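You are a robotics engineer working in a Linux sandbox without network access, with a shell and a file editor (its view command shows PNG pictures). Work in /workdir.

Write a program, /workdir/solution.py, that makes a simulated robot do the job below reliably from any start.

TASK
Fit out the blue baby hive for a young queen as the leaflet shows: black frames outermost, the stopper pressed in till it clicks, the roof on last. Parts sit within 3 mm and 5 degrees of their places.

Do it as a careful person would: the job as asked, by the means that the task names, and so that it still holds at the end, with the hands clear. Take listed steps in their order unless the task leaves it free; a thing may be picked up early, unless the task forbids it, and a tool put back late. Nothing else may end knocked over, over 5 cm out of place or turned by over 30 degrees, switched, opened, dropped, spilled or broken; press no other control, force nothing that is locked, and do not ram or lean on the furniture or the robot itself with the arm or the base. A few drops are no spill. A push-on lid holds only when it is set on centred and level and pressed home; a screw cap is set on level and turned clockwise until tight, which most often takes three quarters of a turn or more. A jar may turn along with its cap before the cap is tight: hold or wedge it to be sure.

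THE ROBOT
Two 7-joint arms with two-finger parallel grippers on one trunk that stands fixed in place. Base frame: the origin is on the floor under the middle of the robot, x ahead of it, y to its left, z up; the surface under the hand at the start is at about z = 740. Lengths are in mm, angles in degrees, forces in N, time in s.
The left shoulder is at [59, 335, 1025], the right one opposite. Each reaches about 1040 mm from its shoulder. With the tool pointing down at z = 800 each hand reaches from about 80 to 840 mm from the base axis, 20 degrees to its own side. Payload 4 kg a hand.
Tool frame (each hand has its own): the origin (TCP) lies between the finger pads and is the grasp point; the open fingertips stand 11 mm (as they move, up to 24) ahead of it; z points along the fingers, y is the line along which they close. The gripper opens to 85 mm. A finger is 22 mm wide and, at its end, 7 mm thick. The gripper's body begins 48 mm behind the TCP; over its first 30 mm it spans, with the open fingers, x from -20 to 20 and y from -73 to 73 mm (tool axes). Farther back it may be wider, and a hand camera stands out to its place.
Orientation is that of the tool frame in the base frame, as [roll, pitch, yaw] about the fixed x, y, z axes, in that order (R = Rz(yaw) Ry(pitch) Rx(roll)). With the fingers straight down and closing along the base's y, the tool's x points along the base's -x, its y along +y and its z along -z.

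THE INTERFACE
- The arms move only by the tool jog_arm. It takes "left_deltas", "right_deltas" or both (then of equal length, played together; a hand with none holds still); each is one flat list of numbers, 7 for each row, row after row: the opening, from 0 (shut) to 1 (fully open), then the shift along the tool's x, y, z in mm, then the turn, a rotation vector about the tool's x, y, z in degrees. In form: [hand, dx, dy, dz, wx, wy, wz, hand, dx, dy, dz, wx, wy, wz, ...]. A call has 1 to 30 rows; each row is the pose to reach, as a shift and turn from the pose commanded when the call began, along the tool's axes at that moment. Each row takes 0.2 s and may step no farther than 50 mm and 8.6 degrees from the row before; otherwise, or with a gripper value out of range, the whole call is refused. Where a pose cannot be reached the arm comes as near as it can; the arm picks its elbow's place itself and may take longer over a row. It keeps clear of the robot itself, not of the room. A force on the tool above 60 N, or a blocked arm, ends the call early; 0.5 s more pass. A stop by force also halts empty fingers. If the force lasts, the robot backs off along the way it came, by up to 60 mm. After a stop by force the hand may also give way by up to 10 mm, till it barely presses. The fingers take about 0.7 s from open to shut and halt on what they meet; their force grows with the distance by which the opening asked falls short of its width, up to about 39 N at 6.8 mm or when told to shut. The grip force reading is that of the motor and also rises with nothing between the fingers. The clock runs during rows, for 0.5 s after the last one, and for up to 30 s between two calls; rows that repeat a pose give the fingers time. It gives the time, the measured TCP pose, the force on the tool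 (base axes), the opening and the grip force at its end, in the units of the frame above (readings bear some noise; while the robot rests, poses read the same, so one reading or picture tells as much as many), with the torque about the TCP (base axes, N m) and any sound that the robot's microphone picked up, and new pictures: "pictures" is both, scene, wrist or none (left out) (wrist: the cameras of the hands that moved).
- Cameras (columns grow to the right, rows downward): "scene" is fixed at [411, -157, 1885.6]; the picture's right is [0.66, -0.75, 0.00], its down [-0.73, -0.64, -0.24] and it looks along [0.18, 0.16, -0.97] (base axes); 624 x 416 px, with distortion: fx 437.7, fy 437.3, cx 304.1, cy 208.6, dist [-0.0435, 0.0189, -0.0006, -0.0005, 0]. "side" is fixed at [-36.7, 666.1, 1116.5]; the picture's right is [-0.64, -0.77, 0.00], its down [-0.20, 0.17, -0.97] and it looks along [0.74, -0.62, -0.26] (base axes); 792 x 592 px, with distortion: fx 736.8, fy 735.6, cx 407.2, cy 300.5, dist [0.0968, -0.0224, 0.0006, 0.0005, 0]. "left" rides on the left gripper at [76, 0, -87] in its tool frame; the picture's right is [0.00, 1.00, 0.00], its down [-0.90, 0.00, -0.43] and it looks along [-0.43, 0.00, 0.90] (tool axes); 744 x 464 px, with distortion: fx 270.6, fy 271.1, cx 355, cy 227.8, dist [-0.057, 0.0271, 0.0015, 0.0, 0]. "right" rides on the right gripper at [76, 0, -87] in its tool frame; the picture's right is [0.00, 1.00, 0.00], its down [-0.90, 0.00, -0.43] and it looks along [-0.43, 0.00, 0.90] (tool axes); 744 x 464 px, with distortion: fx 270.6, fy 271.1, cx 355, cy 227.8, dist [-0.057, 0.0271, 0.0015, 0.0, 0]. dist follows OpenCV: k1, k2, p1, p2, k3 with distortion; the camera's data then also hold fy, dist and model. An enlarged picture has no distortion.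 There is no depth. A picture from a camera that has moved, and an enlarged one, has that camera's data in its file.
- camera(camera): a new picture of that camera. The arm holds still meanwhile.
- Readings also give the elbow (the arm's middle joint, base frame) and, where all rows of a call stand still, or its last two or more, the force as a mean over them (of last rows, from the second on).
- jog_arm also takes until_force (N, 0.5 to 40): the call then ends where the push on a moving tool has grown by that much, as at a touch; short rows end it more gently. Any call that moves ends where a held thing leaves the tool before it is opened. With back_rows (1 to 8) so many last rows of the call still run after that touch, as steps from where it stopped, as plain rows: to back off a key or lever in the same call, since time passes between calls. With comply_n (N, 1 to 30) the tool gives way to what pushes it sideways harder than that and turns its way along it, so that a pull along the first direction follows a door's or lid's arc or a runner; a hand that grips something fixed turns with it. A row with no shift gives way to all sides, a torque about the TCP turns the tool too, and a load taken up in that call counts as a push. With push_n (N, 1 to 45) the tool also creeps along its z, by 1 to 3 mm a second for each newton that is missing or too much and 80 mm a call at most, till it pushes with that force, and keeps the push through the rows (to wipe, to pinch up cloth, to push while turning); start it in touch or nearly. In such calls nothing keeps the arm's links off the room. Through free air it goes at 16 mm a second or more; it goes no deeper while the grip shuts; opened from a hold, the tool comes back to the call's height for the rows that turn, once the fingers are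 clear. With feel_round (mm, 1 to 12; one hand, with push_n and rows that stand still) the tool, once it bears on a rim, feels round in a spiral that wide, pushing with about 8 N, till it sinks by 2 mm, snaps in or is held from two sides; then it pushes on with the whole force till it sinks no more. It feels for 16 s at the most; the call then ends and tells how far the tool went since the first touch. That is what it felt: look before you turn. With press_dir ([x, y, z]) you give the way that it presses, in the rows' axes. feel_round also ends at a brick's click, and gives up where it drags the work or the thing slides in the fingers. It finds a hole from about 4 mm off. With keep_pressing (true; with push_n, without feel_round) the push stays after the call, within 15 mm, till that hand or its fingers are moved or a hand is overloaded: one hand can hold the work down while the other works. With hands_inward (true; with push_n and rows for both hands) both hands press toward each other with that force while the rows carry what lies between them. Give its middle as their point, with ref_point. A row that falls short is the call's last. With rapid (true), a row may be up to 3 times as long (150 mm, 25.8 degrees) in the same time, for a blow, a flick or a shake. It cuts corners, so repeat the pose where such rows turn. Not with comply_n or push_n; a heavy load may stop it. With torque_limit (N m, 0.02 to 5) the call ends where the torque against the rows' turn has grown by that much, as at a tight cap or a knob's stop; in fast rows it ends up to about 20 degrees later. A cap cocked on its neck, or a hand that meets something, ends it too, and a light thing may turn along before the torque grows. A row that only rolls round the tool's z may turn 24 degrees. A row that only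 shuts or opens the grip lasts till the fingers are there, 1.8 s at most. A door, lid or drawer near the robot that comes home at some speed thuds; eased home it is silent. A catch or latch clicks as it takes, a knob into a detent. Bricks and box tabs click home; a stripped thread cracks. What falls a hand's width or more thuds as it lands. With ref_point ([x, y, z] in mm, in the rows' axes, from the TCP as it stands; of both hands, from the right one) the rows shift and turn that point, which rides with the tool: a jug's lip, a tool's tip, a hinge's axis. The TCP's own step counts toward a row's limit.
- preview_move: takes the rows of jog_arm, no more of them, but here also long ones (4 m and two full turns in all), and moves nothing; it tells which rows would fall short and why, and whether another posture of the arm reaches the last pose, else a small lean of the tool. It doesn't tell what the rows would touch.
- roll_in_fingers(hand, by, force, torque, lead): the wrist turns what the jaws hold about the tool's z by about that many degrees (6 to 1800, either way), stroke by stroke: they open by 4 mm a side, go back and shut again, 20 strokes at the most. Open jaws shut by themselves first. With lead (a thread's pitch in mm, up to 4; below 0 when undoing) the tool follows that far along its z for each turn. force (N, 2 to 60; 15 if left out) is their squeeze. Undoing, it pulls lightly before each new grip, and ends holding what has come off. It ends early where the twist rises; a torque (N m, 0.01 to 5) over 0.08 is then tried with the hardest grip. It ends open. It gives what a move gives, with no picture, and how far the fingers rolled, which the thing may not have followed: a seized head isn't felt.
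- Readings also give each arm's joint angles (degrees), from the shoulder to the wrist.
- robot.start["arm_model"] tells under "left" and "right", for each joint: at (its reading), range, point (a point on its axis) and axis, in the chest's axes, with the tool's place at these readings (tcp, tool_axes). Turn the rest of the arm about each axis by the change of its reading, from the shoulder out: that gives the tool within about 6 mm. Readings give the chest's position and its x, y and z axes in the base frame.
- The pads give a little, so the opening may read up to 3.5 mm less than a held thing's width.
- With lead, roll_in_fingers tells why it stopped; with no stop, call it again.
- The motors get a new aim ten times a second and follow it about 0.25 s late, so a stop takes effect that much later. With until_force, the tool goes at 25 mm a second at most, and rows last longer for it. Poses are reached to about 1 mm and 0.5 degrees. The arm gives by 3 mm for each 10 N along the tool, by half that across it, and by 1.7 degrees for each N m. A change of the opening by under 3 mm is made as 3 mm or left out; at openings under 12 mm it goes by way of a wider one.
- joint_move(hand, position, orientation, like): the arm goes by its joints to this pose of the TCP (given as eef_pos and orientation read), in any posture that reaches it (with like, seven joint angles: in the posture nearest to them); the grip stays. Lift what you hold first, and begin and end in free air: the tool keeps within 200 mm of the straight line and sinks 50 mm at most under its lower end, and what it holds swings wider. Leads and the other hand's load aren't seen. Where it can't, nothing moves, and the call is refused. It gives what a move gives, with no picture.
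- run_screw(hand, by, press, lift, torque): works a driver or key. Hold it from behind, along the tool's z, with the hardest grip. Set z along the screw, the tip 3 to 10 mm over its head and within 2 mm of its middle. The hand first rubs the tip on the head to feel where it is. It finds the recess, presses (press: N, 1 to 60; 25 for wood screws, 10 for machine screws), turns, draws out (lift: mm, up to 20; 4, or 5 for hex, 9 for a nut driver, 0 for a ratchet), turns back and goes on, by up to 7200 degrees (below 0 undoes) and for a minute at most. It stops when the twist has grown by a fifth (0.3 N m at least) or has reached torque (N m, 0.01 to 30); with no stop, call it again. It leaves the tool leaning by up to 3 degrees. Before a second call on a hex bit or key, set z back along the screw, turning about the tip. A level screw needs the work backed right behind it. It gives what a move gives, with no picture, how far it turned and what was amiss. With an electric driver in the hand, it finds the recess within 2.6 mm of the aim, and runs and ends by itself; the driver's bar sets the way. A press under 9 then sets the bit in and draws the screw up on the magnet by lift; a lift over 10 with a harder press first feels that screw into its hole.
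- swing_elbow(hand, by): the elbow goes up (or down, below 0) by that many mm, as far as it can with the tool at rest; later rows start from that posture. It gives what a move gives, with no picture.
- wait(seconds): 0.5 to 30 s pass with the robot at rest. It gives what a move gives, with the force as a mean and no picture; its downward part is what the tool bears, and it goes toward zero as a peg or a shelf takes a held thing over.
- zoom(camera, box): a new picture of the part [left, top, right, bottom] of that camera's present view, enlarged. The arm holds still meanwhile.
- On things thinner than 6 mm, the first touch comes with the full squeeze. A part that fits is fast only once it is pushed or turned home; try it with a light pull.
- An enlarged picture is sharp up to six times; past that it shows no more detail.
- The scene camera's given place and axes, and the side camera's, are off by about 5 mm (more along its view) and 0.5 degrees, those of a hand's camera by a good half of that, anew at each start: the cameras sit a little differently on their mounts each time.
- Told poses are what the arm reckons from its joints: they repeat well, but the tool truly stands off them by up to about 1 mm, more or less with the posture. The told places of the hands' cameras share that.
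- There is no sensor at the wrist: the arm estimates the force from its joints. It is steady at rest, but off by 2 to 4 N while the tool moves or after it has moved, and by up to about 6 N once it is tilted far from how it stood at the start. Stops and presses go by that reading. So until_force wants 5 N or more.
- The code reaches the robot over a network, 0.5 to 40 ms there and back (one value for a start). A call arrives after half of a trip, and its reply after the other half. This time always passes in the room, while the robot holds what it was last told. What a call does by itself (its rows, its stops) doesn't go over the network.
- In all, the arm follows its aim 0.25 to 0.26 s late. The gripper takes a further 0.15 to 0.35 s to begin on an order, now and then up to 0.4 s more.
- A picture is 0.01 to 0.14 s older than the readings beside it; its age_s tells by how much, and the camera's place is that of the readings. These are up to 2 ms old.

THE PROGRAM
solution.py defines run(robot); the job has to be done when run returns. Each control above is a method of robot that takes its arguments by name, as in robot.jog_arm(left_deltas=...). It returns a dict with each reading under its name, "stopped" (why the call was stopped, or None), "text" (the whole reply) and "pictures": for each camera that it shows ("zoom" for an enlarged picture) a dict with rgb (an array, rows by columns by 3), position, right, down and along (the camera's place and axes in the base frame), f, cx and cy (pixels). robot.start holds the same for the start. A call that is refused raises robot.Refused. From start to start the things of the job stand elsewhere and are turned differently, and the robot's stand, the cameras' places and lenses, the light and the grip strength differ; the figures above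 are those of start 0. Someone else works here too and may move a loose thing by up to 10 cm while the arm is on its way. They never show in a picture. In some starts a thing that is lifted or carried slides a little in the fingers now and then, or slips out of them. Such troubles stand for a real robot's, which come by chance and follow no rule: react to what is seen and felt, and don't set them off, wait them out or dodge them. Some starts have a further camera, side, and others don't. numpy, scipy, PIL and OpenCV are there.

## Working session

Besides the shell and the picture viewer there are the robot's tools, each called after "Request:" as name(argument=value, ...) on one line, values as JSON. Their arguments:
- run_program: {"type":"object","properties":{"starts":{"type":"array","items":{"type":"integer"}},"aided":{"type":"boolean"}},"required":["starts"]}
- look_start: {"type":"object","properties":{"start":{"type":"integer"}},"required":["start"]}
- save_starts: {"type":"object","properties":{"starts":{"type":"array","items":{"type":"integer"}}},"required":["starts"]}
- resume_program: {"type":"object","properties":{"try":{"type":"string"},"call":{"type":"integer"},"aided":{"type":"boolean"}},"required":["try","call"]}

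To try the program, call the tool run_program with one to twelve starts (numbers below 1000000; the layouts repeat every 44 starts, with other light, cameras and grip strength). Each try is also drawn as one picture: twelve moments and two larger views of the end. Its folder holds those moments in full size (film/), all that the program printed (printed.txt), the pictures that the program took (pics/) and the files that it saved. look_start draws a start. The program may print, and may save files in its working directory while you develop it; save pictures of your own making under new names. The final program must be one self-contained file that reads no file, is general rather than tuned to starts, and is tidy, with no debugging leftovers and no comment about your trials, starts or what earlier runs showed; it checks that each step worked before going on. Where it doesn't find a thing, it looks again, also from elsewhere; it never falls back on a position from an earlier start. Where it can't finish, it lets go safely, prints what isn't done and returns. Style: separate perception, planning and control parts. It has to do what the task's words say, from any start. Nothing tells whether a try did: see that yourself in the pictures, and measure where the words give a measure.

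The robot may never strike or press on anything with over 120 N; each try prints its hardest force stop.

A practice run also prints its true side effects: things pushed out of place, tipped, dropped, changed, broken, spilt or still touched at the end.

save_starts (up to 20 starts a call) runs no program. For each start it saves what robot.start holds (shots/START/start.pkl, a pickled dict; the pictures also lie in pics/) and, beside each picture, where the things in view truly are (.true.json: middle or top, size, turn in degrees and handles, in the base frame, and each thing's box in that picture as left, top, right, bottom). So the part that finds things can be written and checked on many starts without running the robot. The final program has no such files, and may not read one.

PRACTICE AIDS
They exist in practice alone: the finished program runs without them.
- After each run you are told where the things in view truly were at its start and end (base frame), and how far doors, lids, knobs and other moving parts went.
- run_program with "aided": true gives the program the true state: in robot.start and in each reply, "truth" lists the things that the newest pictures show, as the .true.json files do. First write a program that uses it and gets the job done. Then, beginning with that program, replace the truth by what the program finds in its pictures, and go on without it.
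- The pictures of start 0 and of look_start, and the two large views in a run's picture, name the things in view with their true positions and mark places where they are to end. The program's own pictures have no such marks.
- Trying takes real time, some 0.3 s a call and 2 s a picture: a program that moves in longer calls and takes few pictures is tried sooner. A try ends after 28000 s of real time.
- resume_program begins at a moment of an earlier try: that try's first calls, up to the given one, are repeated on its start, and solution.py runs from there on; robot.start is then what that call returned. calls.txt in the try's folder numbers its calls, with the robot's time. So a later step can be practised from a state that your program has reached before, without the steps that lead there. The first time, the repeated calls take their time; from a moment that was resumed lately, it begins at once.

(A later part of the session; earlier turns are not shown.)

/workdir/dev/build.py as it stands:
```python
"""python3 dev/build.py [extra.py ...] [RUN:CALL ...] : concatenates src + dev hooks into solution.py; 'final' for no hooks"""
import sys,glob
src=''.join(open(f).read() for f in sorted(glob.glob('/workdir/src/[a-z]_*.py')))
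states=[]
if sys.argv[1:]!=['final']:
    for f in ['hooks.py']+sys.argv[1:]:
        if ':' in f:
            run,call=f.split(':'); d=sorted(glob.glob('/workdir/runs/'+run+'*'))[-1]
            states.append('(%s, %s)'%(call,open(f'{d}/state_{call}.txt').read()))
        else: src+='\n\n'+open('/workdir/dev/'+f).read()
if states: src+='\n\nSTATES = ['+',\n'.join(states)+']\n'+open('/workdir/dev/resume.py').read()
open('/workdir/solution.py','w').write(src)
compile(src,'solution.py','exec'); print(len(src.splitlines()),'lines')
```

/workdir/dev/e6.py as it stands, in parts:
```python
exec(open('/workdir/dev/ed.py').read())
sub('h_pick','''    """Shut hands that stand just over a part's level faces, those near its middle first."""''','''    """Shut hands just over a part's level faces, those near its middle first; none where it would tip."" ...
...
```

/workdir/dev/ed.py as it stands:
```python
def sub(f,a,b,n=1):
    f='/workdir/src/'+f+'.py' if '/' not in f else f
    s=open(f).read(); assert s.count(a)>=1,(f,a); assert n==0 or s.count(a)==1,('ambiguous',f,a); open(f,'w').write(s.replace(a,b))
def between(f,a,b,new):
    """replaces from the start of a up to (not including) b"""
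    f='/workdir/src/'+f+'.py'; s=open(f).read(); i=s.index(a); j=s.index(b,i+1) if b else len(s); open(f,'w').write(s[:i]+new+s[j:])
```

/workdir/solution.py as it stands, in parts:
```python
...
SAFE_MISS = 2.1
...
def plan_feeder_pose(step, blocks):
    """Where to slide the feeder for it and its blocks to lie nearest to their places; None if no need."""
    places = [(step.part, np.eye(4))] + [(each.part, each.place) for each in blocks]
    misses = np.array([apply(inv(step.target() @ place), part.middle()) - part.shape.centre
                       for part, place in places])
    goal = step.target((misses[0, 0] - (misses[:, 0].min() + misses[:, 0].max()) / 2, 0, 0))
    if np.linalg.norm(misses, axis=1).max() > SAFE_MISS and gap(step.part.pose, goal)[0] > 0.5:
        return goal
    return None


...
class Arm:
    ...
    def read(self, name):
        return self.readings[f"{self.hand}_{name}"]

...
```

```bash
cd /workdir; cat src/e_hunt.py
```

```text
def colour_bins(rgb):
    """The cell of each pixel in a table of two colour ratios and brightness."""
    logs = np.log(np.asarray(rgb, np.float32) + 8)
    values = ((logs[..., 0] - logs[..., 1] + 2.4) / 0.05, (logs[..., 2] - logs[..., 1] + 3.0) / 0.07,
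              (logs.max(-1) - 2.0) / 0.35)
    return np.ravel_multi_index([value.astype(int) for value in values], COLOUR_TABLE, mode="clip")


def colour_shares(bins, blur):
    """How often each cell of the colour table is met, smoothed."""
    counts = np.bincount(bins, minlength=np.prod(COLOUR_TABLE)).reshape(COLOUR_TABLE)
    return gaussian_filter(counts / max(len(bins), 1), blur, mode="nearest").ravel()


def joined(first, second):
    return [np.concatenate(pair) for pair in zip(first, second)]


def places_in_cells(points, size):
    """For each point, how many earlier ones lie in its square of a level grid."""
    counts = defaultdict(count_up)
    return np.array([next(counts[x, y]) for x, y in (points[:, :2] // size).tolist()])


class Backdrop:
    """A view at half its size, with the known thing that each pixel shows and its depth."""

    FAR = 2000.0

    def __init__(self, view, things):
        self.view = view
        image = cv2.pyrDown(view.image)
        self.bins, self.edges = colour_bins(image), np.dstack(edge_directions(image))
        grid = np.stack(np.meshgrid(*(np.arange(1.0, size, 4) for size in view.size)), -1)
        rays = np.dstack([(grid - view.principal) / view.focal, np.ones(grid.shape[:2])])
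        far = apply(view.pose, self.FAR * rays.reshape(-1, 3))
        fronts = np.array([np.zeros(len(far))] + [
            thing.shape.front(apply(inv(thing.pose), far), apply(inv(thing.pose), view.eye), -0.5)
            for thing in things + view.grippers])
        self.labels, self.depth = (
            cv2.resize(layer.reshape(grid.shape[:2]).astype(np.float32), image.shape[1::-1],
                       interpolation=cv2.INTER_NEAREST)
            for layer in (fronts.argmax(0), self.FAR * (1 - fronts.max(0))))
        self.depth[[0, -1]] = self.depth[:, [0, -1]] = 0

    def cells(self, local):
        """The pixel of each point (camera axes, along axis 1), and whether it lies in the open."""
        rows, columns = self.depth.shape
        depth = np.maximum(local[:, 2], 1)
        scale = np.float32(self.view.focal / 2) / depth
        x, y = (np.clip(local[:, axis] * scale + np.float32(self.view.principal[axis] / 2 + 0.5),
                        0, size - 1).astype(np.int32) for axis, size in enumerate((columns, rows)))
        cells = y * columns + x
        return cells, depth < self.depth.ravel()[cells] + 2


class Hunt:
    """The search for a part that may lie in any pose.

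    A pose scores by covering pixels that look more like the part than like what is known
    to be there, and by laying its outline along edges. Poses are rotations and middles.
    """

    def __init__(self, views, thing, others, palette):
        self.thing, self.random = thing, np.random.default_rng(3)
        self.backdrops = [Backdrop(view, others) for view in views]
        self._sample(thing.shape, list(palette))
        own = np.array([colour_shares(np.concatenate(bins), (1.0, 1.0, 1.5)) for bins in palette.values()])
        bins = np.concatenate([backdrop.bins.ravel() for backdrop in self.backdrops])
        labels = np.concatenate([backdrop.labels.ravel() for backdrop in self.backdrops])
        usual = np.zeros(len(bins))
        for label in np.unique(labels):
            region = labels == label
            usual[region] = colour_shares(bins[region], (1.0, 1.0, 1.0))[bins[region]]
        floors = [[-1.0 if colour else -0.25] for colour in palette]
        gains = np.clip(np.log((own[:, bins] + 2e-5) / (usual + 2e-5)) / 2, floors, 1).astype(np.float32)
        self.gains = np.split(gains, len(views), axis=1)

    def _sample(self, shape, colours):
        """Picks points on faces and edges, and weighs them for each direction of view."""
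        faces = np.flatnonzero(np.isin(shape.face_colour, colours))[:160]
        edges = np.flatnonzero(~shape.concave | shape.drawn)
        edges = edges[self.random.permutation(len(edges))[:200]]
        self.classes = np.array([colours.index(colour) for colour in shape.face_colour[faces]])
        self.faces, self.edges = ((points - shape.centre).T.astype(np.float32)
                                  for points in (shape.face[faces], shape.edge[edges]))
        self.tangents = shape.tangent[edges].T.astype(np.float32)
        self.directions = unit(self.random.normal(size=(400, 3)))
        self.face_weights, self.edge_weights = [], []
        for direction in self.directions:
            eye = shape.centre + 400 * direction
            facing = np.maximum(shape.face_normal[faces] @ direction, 0)
            first, second = shape.first[edges] @ direction, shape.second[edges] @ direction
            kind = np.where(first * second < 0, 1.0, 0.4 * shape.sharp[edges] + 0.7 * shape.drawn[edges])
            foreshortening = np.linalg.norm(np.cross(shape.tangent[edges], direction), axis=1)
            self.face_weights.append(facing * ~shape.hides(shape.face[faces], eye))
            self.edge_weights.append(kind * foreshortening * ~shape.hides(shape.edge[edges], eye))
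        self.face_weights, self.edge_weights = (
            np.float32(weights / np.sum(weights, 1).mean())
            for weights in (self.face_weights, self.edge_weights))

    def score(self, rotations, middles, blur=None):
        """Scores poses by colour and, given a blur in mm, by edges too."""
        total = np.zeros(len(middles))
        for backdrop, gains in zip(self.backdrops, self.gains):
            back = inv(backdrop.view.pose)
            turns, places = np.float32(back[:3, :3] @ rotations), np.float32(apply(back, middles))
            towards_eye = -np.einsum("mij,mi->mj", turns, unit(places))
            aspect = (towards_eye @ self.directions.T).argmax(1)
            cells, seen = backdrop.cells(turns @ self.faces + places[:, :, None])
            total += (gains[self.classes, cells] * seen * self.face_weights[aspect]).sum(1)
            if blur is None:
                continue
            pixels = max(0.6, blur * backdrop.view.focal / 2 / np.median(places[:, 2]))
            edges = cv2.GaussianBlur(backdrop.edges, (0, 0), pixels).reshape(-1, 2) * pixels ** 0.5
            local, along = turns @ self.edges + places[:, :, None], turns @ self.tangents
            cells, seen = backdrop.cells(local)
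            x, y = (along[:, axis] * local[:, 2] - along[:, 2] * local[:, axis] for axis in (0, 1))
            match = (edges[cells, 0] * (y * y - x * x) - edges[cells, 1] * 2 * x * y) / (x * x + y * y + 1)
            total += 2 * ((match - 0.08) * seen * self.edge_weights[aspect]).sum(1)
        return total / len(self.backdrops)

    def _allowed(self, rotations, middles):
        """Middles moved into the work area and over the table."""
        shape = self.thing.shape
        feet = middles[:, 2] + (rotations[:, 2] @ (shape.corners - shape.centre).T).min(1)
        return np.minimum(middles + np.outer(np.maximum(TABLE_Z - feet, 0), UP), (FARTHEST_X, np.inf, np.inf))

    def _seeds(self, low, high, count):
        """Random poses round the points of a box that have the part's colours in the views."""
        points = self.random.uniform(low, high, (200000, 3))
        votes = np.where(points[:, 0] < FARTHEST_X - 10, 0.0, -10.0)
        for backdrop, gains in zip(self.backdrops, self.gains):
            cells, seen = backdrop.cells(apply(inv(backdrop.view.pose), points))
            votes += gains.max(0)[cells] * seen
        chances = np.exp(8 * votes / len(self.backdrops))
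        points = points[self.random.choice(len(points), count, p=chances / chances.sum())]
        rotations = Rotation.random(count, random_state=self.random).as_matrix()
        level = np.c_[self.random.normal(0, 0.12, (count // 2, 2)), self.random.uniform(0, 7, count // 2)]
        rotations[:count // 2] = Rotation.from_euler("xyz", level).as_matrix()
        rotations[:count // 3] @= RIGHT_TURNS[self.random.integers(len(RIGHT_TURNS), size=count // 3)]
        within = self.faces.T[self.random.integers(self.faces.shape[1], size=count)]
        return rotations, self._allowed(rotations, points - 0.7 * np.einsum("mij,mj->mi", rotations, within))

    def _climb(self, rotations, middles, reaches, brood=24):
        """Improves each pose on its own by random changes of the given sizes in mm."""
        rows = np.arange(len(middles)) * brood
        for reach in reaches:
            changes = self.random.normal(size=(len(rows) * brood, 6)) * reach
            changes *= self.random.random(changes.shape) < 0.6
            changes[rows] = 0
            turns = Rotation.from_rotvec(changes[:, 3:] * 1.6 / self.thing.shape.radius).as_matrix()
            rotations = np.repeat(rotations, brood, axis=0) @ turns
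            middles = self._allowed(rotations, np.repeat(middles, brood, axis=0) + changes[:, :3])
            scores = self.score(rotations, middles, blur=reach / 2)
            best = rows + scores.reshape(-1, brood).argmax(1)
            rotations, middles = rotations[best], middles[best]
        order = np.argsort(-scores[best])
        return rotations[order], middles[order]

    def _distinct(self, rotations, middles, count):
        """The first poses that differ from each other."""
        twins = np.array([twin[:3, :3] for twin in self.thing.twins()])
        kept = []
        for index, (rotation, middle) in enumerate(zip(rotations, middles)):
            alike = np.einsum("kij,tij->kt", rotations[kept], rotation @ twins).max(1) > 2.85
            near = np.linalg.norm(middles[kept] - middle, axis=1) < 0.2 * self.thing.shape.radius
            if len(kept) < count and not (alike & near).any():
                kept.append(index)
        return rotations[kept], middles[kept]

    def _scattered(self, hints, count=25):
        """Poses round each of the hints."""
        rotations = np.repeat([hint[:3, :3] for hint in hints], count, axis=0)
        middles = np.repeat([apply(hint, self.thing.shape.centre) for hint in hints], count, axis=0)
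        changes = self.random.normal(size=(len(middles), 6)) * (18, 18, 6, 5, 5, 10)
        return Rotation.from_rotvec(changes[:, 3:], degrees=True).as_matrix() @ rotations, middles + changes[:, :3]

    def _flipped(self, rotations, middles):
        """Poses turned by right angles in all ways about the middle of the part's surface."""
        offset, flipped = self.faces.mean(1), (rotations[:, None] @ RIGHT_TURNS).reshape(-1, 3, 3)
        return flipped, np.repeat(middles + rotations @ offset, len(RIGHT_TURNS), axis=0) - flipped @ offset

    def _polished(self, rotations, middles, count, rounds=1):
        starts = [np.repeat(each, rounds, axis=0) for each in self._distinct(rotations, middles, 120)]
        poses = self._climb(*starts, np.geomspace(self.thing.shape.radius / 12, 1, 14))
        return [pose(rotation, middle - rotation @ self.thing.shape.centre)
                for rotation, middle in zip(*self._distinct(*poses, count))]

    def guesses(self, low, high, hints, count=8):
        """The most likely poses of the part within a box or near one of the hints."""
        rotations, middles = self._seeds(low, high, 60000)
        scores = np.concatenate([self.score(rotations[first:first + 5000], middles[first:first + 5000])
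                                 for first in range(0, len(middles), 5000)])
        best = np.argsort(-scores)
        best = best[places_in_cells(middles[best], 80) < 40][:2000]
        poses = joined(self._distinct(rotations[best], middles[best], 200), self._scattered(hints))
        coarse = self.thing.shape.radius / 8
        rotations, middles = self._distinct(*self._climb(*poses, np.geomspace(coarse, coarse / 2, 8)), 40)
        return self._polished(*joined((rotations, middles), self._flipped(rotations[:4], middles[:4])), count)

    def look_alikes(self, thing, count=4):
        """The most likely poses that differ from a thing's own by right angles."""
        return self._polished(*self._flipped(thing.pose[None, :3, :3], thing.middle()[None]), count, 3)

    def rate(self, thing):
        return self.score(thing.pose[None, :3, :3], thing.middle()[None], blur=0.5)[0]
```

```bash
cd /workdir; cat src/h_pick.py
```

```text
SKEWS = [turn("x", roll) @ turn("z", yaw) for roll, yaw in product((0, -15, 15), (0, -18, 18, -36, 36))]


@dataclass(eq=False)
class Pick:
    """How an arm takes up a part that is turned by a twin.

    The hand may stand askew, for the jaws square the part up. It comes down to the entry
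    and leaves by the exit; both are shifts from the grip.
    """
    chain: Chain
    twin: np.ndarray
    grip: Grip
    skew: int = 0
    opening: float = None
    entry: np.ndarray = None
    exit: np.ndarray = None
    cost: float = NO_PICK

    def tool(self, part_pose):
        pinch = shift(z=finger_reach(self.grip.width) - 5)
        return part_pose @ self.twin @ self.grip.tool @ pinch @ SKEWS[self.skew] @ inv(pinch)


class Surroundings:
    """What a hand has to keep clear of round a part; all of it ends below a height."""

    def __init__(self, part, things, table, height):
        self.things = sorted(things, key=lambda thing: np.linalg.norm(thing.middle() - part.middle()))
        self.height = height
        mat = np.clip(lowest(part) - TABLE_Z, 0, BOARD_THICKNESS)
        self.into_table = inv(shift(z=mat) @ table.pose)

    @classmethod
    def within(cls, scene, part):
        return cls(part, scene.others(part), scene.table, scene.skyline([]))

    def _over_table(self, points):
        inside, _, height = apply(self.into_table, points).T
        return height[inside > -6].min(initial=25.0) + 0.5

    def hits(self, hand):
        """A quick test by the hand's corners alone."""
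        corners = hand.points(hand.shape.corners)
        return self._over_table(corners) < 0.3 or any(
            depth_of_points(apply(inv(thing.pose), corners), thing.shape, 0.3) < 0.3 for thing in self.things)

    def room(self, thing, *more):
        points = thing.points(np.r_[thing.shape.corners, thing.shape.edge])
        return min(self._over_table(points), clearance(thing, [*self.things, *more]))

    def passes(self, thing, places, least, *more):
        """Whether a thing keeps more than the least room as it is shifted along straight legs."""
        for start, end in zip(places, places[1:]):
            steps = int(np.ceil(np.linalg.norm(end - start) / 10))
            for place in np.linspace(start, end, steps + 1)[1:]:
                if self.room(thing.at(shift(*(place - places[0])) @ thing.pose), *more) <= least:
                    return False
        return True


def hands_fit(held, grip, room):
    """Whether one hand can come for a grip, and the other then draw back from the held one."""
    giver, taker = (gripper_at(each.tool, each.approach_opening) for each in (held, grip))
    return held.tool[:3, 2] @ grip.tool[:3, 2] < 0.82 - room / 25 and all(
        clearance(one.at(one.pose @ shift(z=-back)), [other]) > room
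        for back in (0, 12, 30) for one, other in ((giver, taker), (taker, giver)))


def meeting_pose(left_tool, right_tool, middle, height):
    """A part's pose before the chest at which both hands reach their tools in it with ease."""
    wanted = [(0.6, -0.7, -0.35), (0.6, 0.7, -0.35), UP]
    given = [left_tool[:3, 2], right_tool[:3, 2], left_tool[:3, 0]]
    rotation = Rotation.align_vectors(wanted, given, weights=(1, 1, 0.02))[0].as_matrix()
    return pose(rotation, (600, 0, height) - rotation @ middle)


class Fetching:
    """Plans how a step's part gets into a hand that can set it in its place.

    The hands pass the part between them if it does not lie so that one of them can take
    it by one of the step's own grips. The first chain is that of the usual hand.
    """

    def __init__(self, step, chains):
        self.step, self.part, self.chains = step, step.part, chains
        self.soft = step.grips[0].soft
        self.failed = []
        self.passing_costs = {}

    def other(self, chain):
        return self.chains[chain is self.chains[0]]

    def placing_cost(self, chain, grip):
        """How hard it is for an arm to set the part in its place by one of the step's grips."""
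        tools = [self.step.target(offset) @ grip.tool for offset in (self.step.gates[0], (0, 0, 0))]
        excess = strain(chain, tools)
        usual = chain is self.chains[0]
        return grip.cost + excess + 12 * (not usual) if excess < (40 if usual else 12) else np.inf

    def free(self, grip):
        """Whether the open hand can come straight along its fingers for a grip."""
        hand = gripper_at(grip.tool, grip.approach_opening)
        return all(clearance(hand.at(grip.tool @ shift(z=-back)), [self.part.at(np.eye(4))]) > 0.8
                   for back in (0, 15, 35))

    def last_pass(self, taker, held, room):
        """The best twin and grip of the step's own by which an arm can take the part over."""
        costs = {grip: self.placing_cost(taker, grip) for grip in self.step.grips}
        options = product(sorted((grip for grip in costs if costs[grip] < np.inf), key=costs.get),
                          self.part.twins())
        return next((Pick(taker, twin, grip) for grip, twin in options
                     if hands_fit(held, grip.twinned(twin), room)), None)

    def next_pass(self, giver, held, room):
        """How the other arm takes the part over: for good, or to pass it back. None if it can't."""
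        taker = self.other(giver)
        last = self.last_pass(taker, held, room)
        if last or min(self.placing_cost(giver, grip) for grip in self.step.grips) == np.inf:
            return last
        options = sorted(any_grips(self.part.shape, self.soft),
                         key=lambda grip: grip.cost + 12 * held.tool[:3, 2] @ grip.tool[:3, 2])
        return next((Pick(taker, np.eye(4), grip) for grip in options[:400] if hands_fit(held, grip, room)
                     and self.free(grip) and self.last_pass(giver, grip, room)), None)

    def passing_cost(self, chain, grip):
        """What it costs to get from a grip to one of the step's own."""
        if (chain, grip) not in self.passing_costs:
            following = self.next_pass(chain, grip, HAND_ROOMS[0])
            self.passing_costs[chain, grip] = 15 * (following.grip not in self.step.grips) if following else np.inf
        return self.passing_costs[chain, grip]

    def _options(self, own, skews):
        """Picks by the step's own grips or by any others, each with the least that it costs."""
        part, step = self.part, self.step
        twins = part.twins() if own or part.symmetry < 90 else [np.eye(4)]
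        grips = step.grips if own else any_grips(part.shape, self.soft)
        for twin, grip, chain in product(twins, grips, self.chains):
            if (part.pose @ twin @ grip.tool)[2, 2] > 0.1:
                continue
            if own:
                base = self.placing_cost(chain, grip) + gap(part.pose @ twin, step.target())[1] / 30
            else:
                base = 40 + grip.cost + 3 * (chain is self.chains[0])
            for skew in skews:
                pick = Pick(chain, twin, grip, skew)
                tool = pick.tool(part.pose)
                if SHORTEST_STRETCH - 30 < chain.stretch(tool) < FULL_STRETCH + 3:
                    lean = 180 - lean_of(tool)
                    awkward = max(0.0, lean - 50) / 2 + (0 if own else lean / 10 + 3 * (tool[0, 0] < 0))
                    askew = lean_of(SKEWS[skew]) + abs(yaw_of(SKEWS[skew])) * 2 / 3
                    yield base + strain(chain, [tool]) + awkward + askew, pick

    def _route(self, pick, around):
        """Sets a pick's opening, entry and exit; returns what its lack of room costs."""
        grip, part, tool = pick.grip, self.part, pick.tool(self.part.pose)
        shut = gripper_at(tool, grip.width)
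        if around.hits(shut) or around.room(shut) < 0.3:
            return np.inf
        low = 180 - lean_of(tool) > EASY_LEAN
        if low and not pick.chain.reaches(tool):
            return np.inf

        def way(things, asides, least, *more):
            for aside in asides:
                corner = shift(*aside) @ tool
                moved = [thing.at(shift(*aside) @ thing.pose) for thing in things]
                places = [each[:3, 3] for each in (tool, corner, raised(pick.chain, corner, moved, around.height))]
                reached = pick.chain.reaches(corner) if low else pick.chain.stretch(corner) < FULL_STRETCH + 3
                if reached and all(around.passes(thing, places, bound, *more) for thing, bound in zip(things, least)):
                    return shift(*aside)
            return None

        def crowding(opening):
            hand = gripper_at(tool, opening)
            room, slack = around.room(hand), clearance(hand, [part]) if pick.skew else (opening - grip.width) / 2
            return 6 * max(0.0, 3.0 - room) + 3 * max(0.0, 5.0 - slack) if min(room, slack - 1.5) > 0.3 else np.inf

        extras = (14, 8, 22, 32) if pick.skew else (14, 8)
        pick.opening = min((min(grip.width + extra, FULL_OPENING) for extra in extras), key=crowding)
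        cost, wide = crowding(pick.opening), gripper_at(tool, pick.opening)
        backwards = [-back * tool[:3, 2] for back in (0, 30, 80)]
        pick.entry = way([wide], backwards, [min(around.room(wide), 1.0) - 0.3], part) if cost < np.inf else None
        if pick.entry is None:
            return np.inf
        sideways = [apply(turn("z", angle), (length, 0, 6)) for length in (15, 45) for angle in range(0, 360, 45)]
        pick.exit = way([part, shut], backwards + sideways, [min(around.room(part), 0.0) - 1.5, 0.0])
        if pick.exit is None:
            pick.exit, cost = pick.entry, cost + 25
        return cost + 8 * sum(np.less(gap(tool, earlier), (12, 25)).all() for earlier in self.failed)

    def pick(self, around):
        """The best way to take up the part, or None."""
        best, least = None, np.inf
        for own, skews in product((True, False), ([0], range(1, len(SKEWS)))):
            if least < 40 * (not own) + 12 * (0 not in skews) + 5:
                continue
            for cost, pick in sorted(self._options(own, skews), key=lambda option: option[0]):
                if cost >= least - 2:
                    break
                cost += self._route(pick, around)
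                if cost < least and not own:
                    cost += self.passing_cost(pick.chain, pick.grip)
                if cost < least:
                    best, least = replace(pick, cost=cost), cost
        return best


def cost_after(fetching, scene, thing, new_pose):
    """What the best pick would cost once a thing, and what rests on it, has been moved."""
    old_pose, thing.pose = thing.pose, new_pose
    scene.follow()
    pick = Fetching(fetching.step, fetching.chains).pick(Surroundings.within(scene, fetching.part))
    thing.pose = old_pose
    scene.follow()
    return pick.cost if pick else NO_PICK


def plan_room(fetching, scene):
    """What a pick costs after the most helpful slide of the hive, and the hive's pose then.

    For a part in or behind the hive, a nearer hive helps even if no pick comes of it at once.
    """
    hive, part = scene.hive, fetching.part
    x, y, _ = apply(inv(hive.pose), part.middle())
    beside = abs(x) - HIVE.high[0] - part.shape.radius
    options = [(np.inf, None)]
    for goal in hive_moves(scene) if beside < 60 and scene.cover not in scene.seats else ():
        cost, way = cost_after(fetching, scene, hive, goal), (goal - hive.pose)[:3, 3]
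        if cost < NO_PICK:
            options.append((cost + 0.05 * np.linalg.norm(way), goal))
        elif beside < 0 and y > HIVE.low[1] and way[0] < -25:
            options.append((cost + way[0] + abs(way[1]) / 5, goal))
    return min(options, key=itemgetter(0))


def needs_edge(fetching):
    """Whether a part lies so flat that no hand could take it up even from a bare table."""
    part = fetching.part
    alone = part.at(shift(*((620, 0, TABLE_Z) - np.r_[part.middle()[:2], lowest(part)])) @ part.pose)
    bare = Surroundings(alone, [], Scene().table, TABLE_Z + RIM_Z)
    return Fetching(replace(fetching.step, part=alone), fetching.chains).pick(bare) is None


def drag_ways(part, around, to_edge):
    """Clear shifts that take a part into the open or part way over the table's edge, the best first."""
    middle, least = part.middle(), min(around.room(part), 0.0) - 1.5
    edges = np.concatenate([thing.points(thing.shape.edge) for thing in around.things])
    walls = cKDTree(edges[edges[:, 2] > lowest(part) + 12, :2])
    depth = apply(around.into_table, middle)[0]
    depths = np.r_[np.arange(OVERHANG_DEPTH if to_edge else 60, depth + 40, 12), depth]
    ways = np.array([(goal - depth, aside, 0) for goal in depths for aside in range(-150, 151, 15)])
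    costs = ((0.9 if to_edge else 0.3) * ways[:, 0] + 0.1 * np.linalg.norm(ways, axis=1)
             - np.minimum(walls.query((middle + ways @ around.into_table[:3, :3])[:, :2])[0], 110))
    for way in ways[np.argsort(costs)] @ around.into_table[:3, :3]:
        if np.linalg.norm(way) > 12 and around.passes(part, [middle, middle + way], least):
            yield way


def pressing_hands(part, around):
    """Shut hands just over a part's level faces, those near its middle first; none where it would tip."""
    shape, above = part.shape, apply(inv(part.pose), part.middle() + 1e4 * UP)
    level = shape.face_normal @ part.pose[2, :3] > 0.75
    spots = part.points(shape.face[level & ~shape.hides(shape.face, above)])
    spots = spots[spots[:, 2] < lowest(part) + 45]
    spots = spots[np.argsort(np.linalg.norm((spots - part.points(shape.face.mean(0)))[:, :2], axis=1))]
    for spot, heading in product(np.r_[spots[:2], spots[4:60:8]], sorted(range(-90, 91, 15), key=abs)):
        for grip in top_grips(spot, 0, (30, 40, 20, 50, 10, 0), heading):
            hand = gripper_at(shift(z=2) @ grip.tool, 0)
            if not around.hits(hand) and around.room(hand, part) > 0.5:
                yield hand


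@dataclass
class Drag:
    """An arm, the pose at which its shut fingers press on a part, and the way they take it."""
    chain: Chain
    tool: np.ndarray
    way: np.ndarray


def plan_drag(fetching, scene):
    """What a pick costs after the most helpful drag of the part, and that drag."""
    part = fetching.part
    around = Surroundings.within(scene, part)
    hands = list(pressing_hands(part, around))

    def drag_along(way):
        for hand, chain in product(hands, fetching.chains):
            tools, start = [hand.pose, shift(*way) @ hand.pose], hand.pose[:3, 3]
            top = raised(chain, hand.pose, [hand], around.height)[:3, 3]
            if (strain(chain, tools) < 8 and not around.hits(hand.at(tools[1]))
                    and all(around.passes(hand, [start, end], 0.5) for end in (start + way, top))):
                return Drag(chain, shift(z=-2) @ hand.pose, way)
        return None

    options = []
    for way in islice(drag_ways(part, around, needs_edge(fetching)), 60):
        if len(options) < 8 and all(np.linalg.norm(way - drag.way) > 20 for _, drag in options):
            drag = drag_along(way)
            if drag:
                cost = cost_after(fetching, scene, part, shift(*way) @ part.pose)
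                options.append((cost + 2 * len(options), drag))
    return min(options, key=itemgetter(0), default=(np.inf, None))
```

```bash
cd /workdir; cat > /tmp/e3.py <<'EOF'
exec(open('/workdir/dev/ed.py').read())
sub('g_plan','if np.linalg.norm(misses, axis=1).max() > SAFE_MISS','if np.linalg.norm(misses[:, :2], axis=1).max() > SAFE_MISS')
EOF
python3 /tmp/e3.py; python3 dev/lint.py; python3 dev/build.py final; cp solution.py dev/final_a.py; md5sum solution.py; grep -nE "truth|open\(|pickle|DEV|debug|start [0-9]" solution.py
```

```text
unused top ['run']
unused attrs []
2716 lines; >100: 96 >110: 16 >120: 0 max 118
2716 lines
99f1e960b529a2b3f0c55d5e5bcfd3b0  solution.py
```

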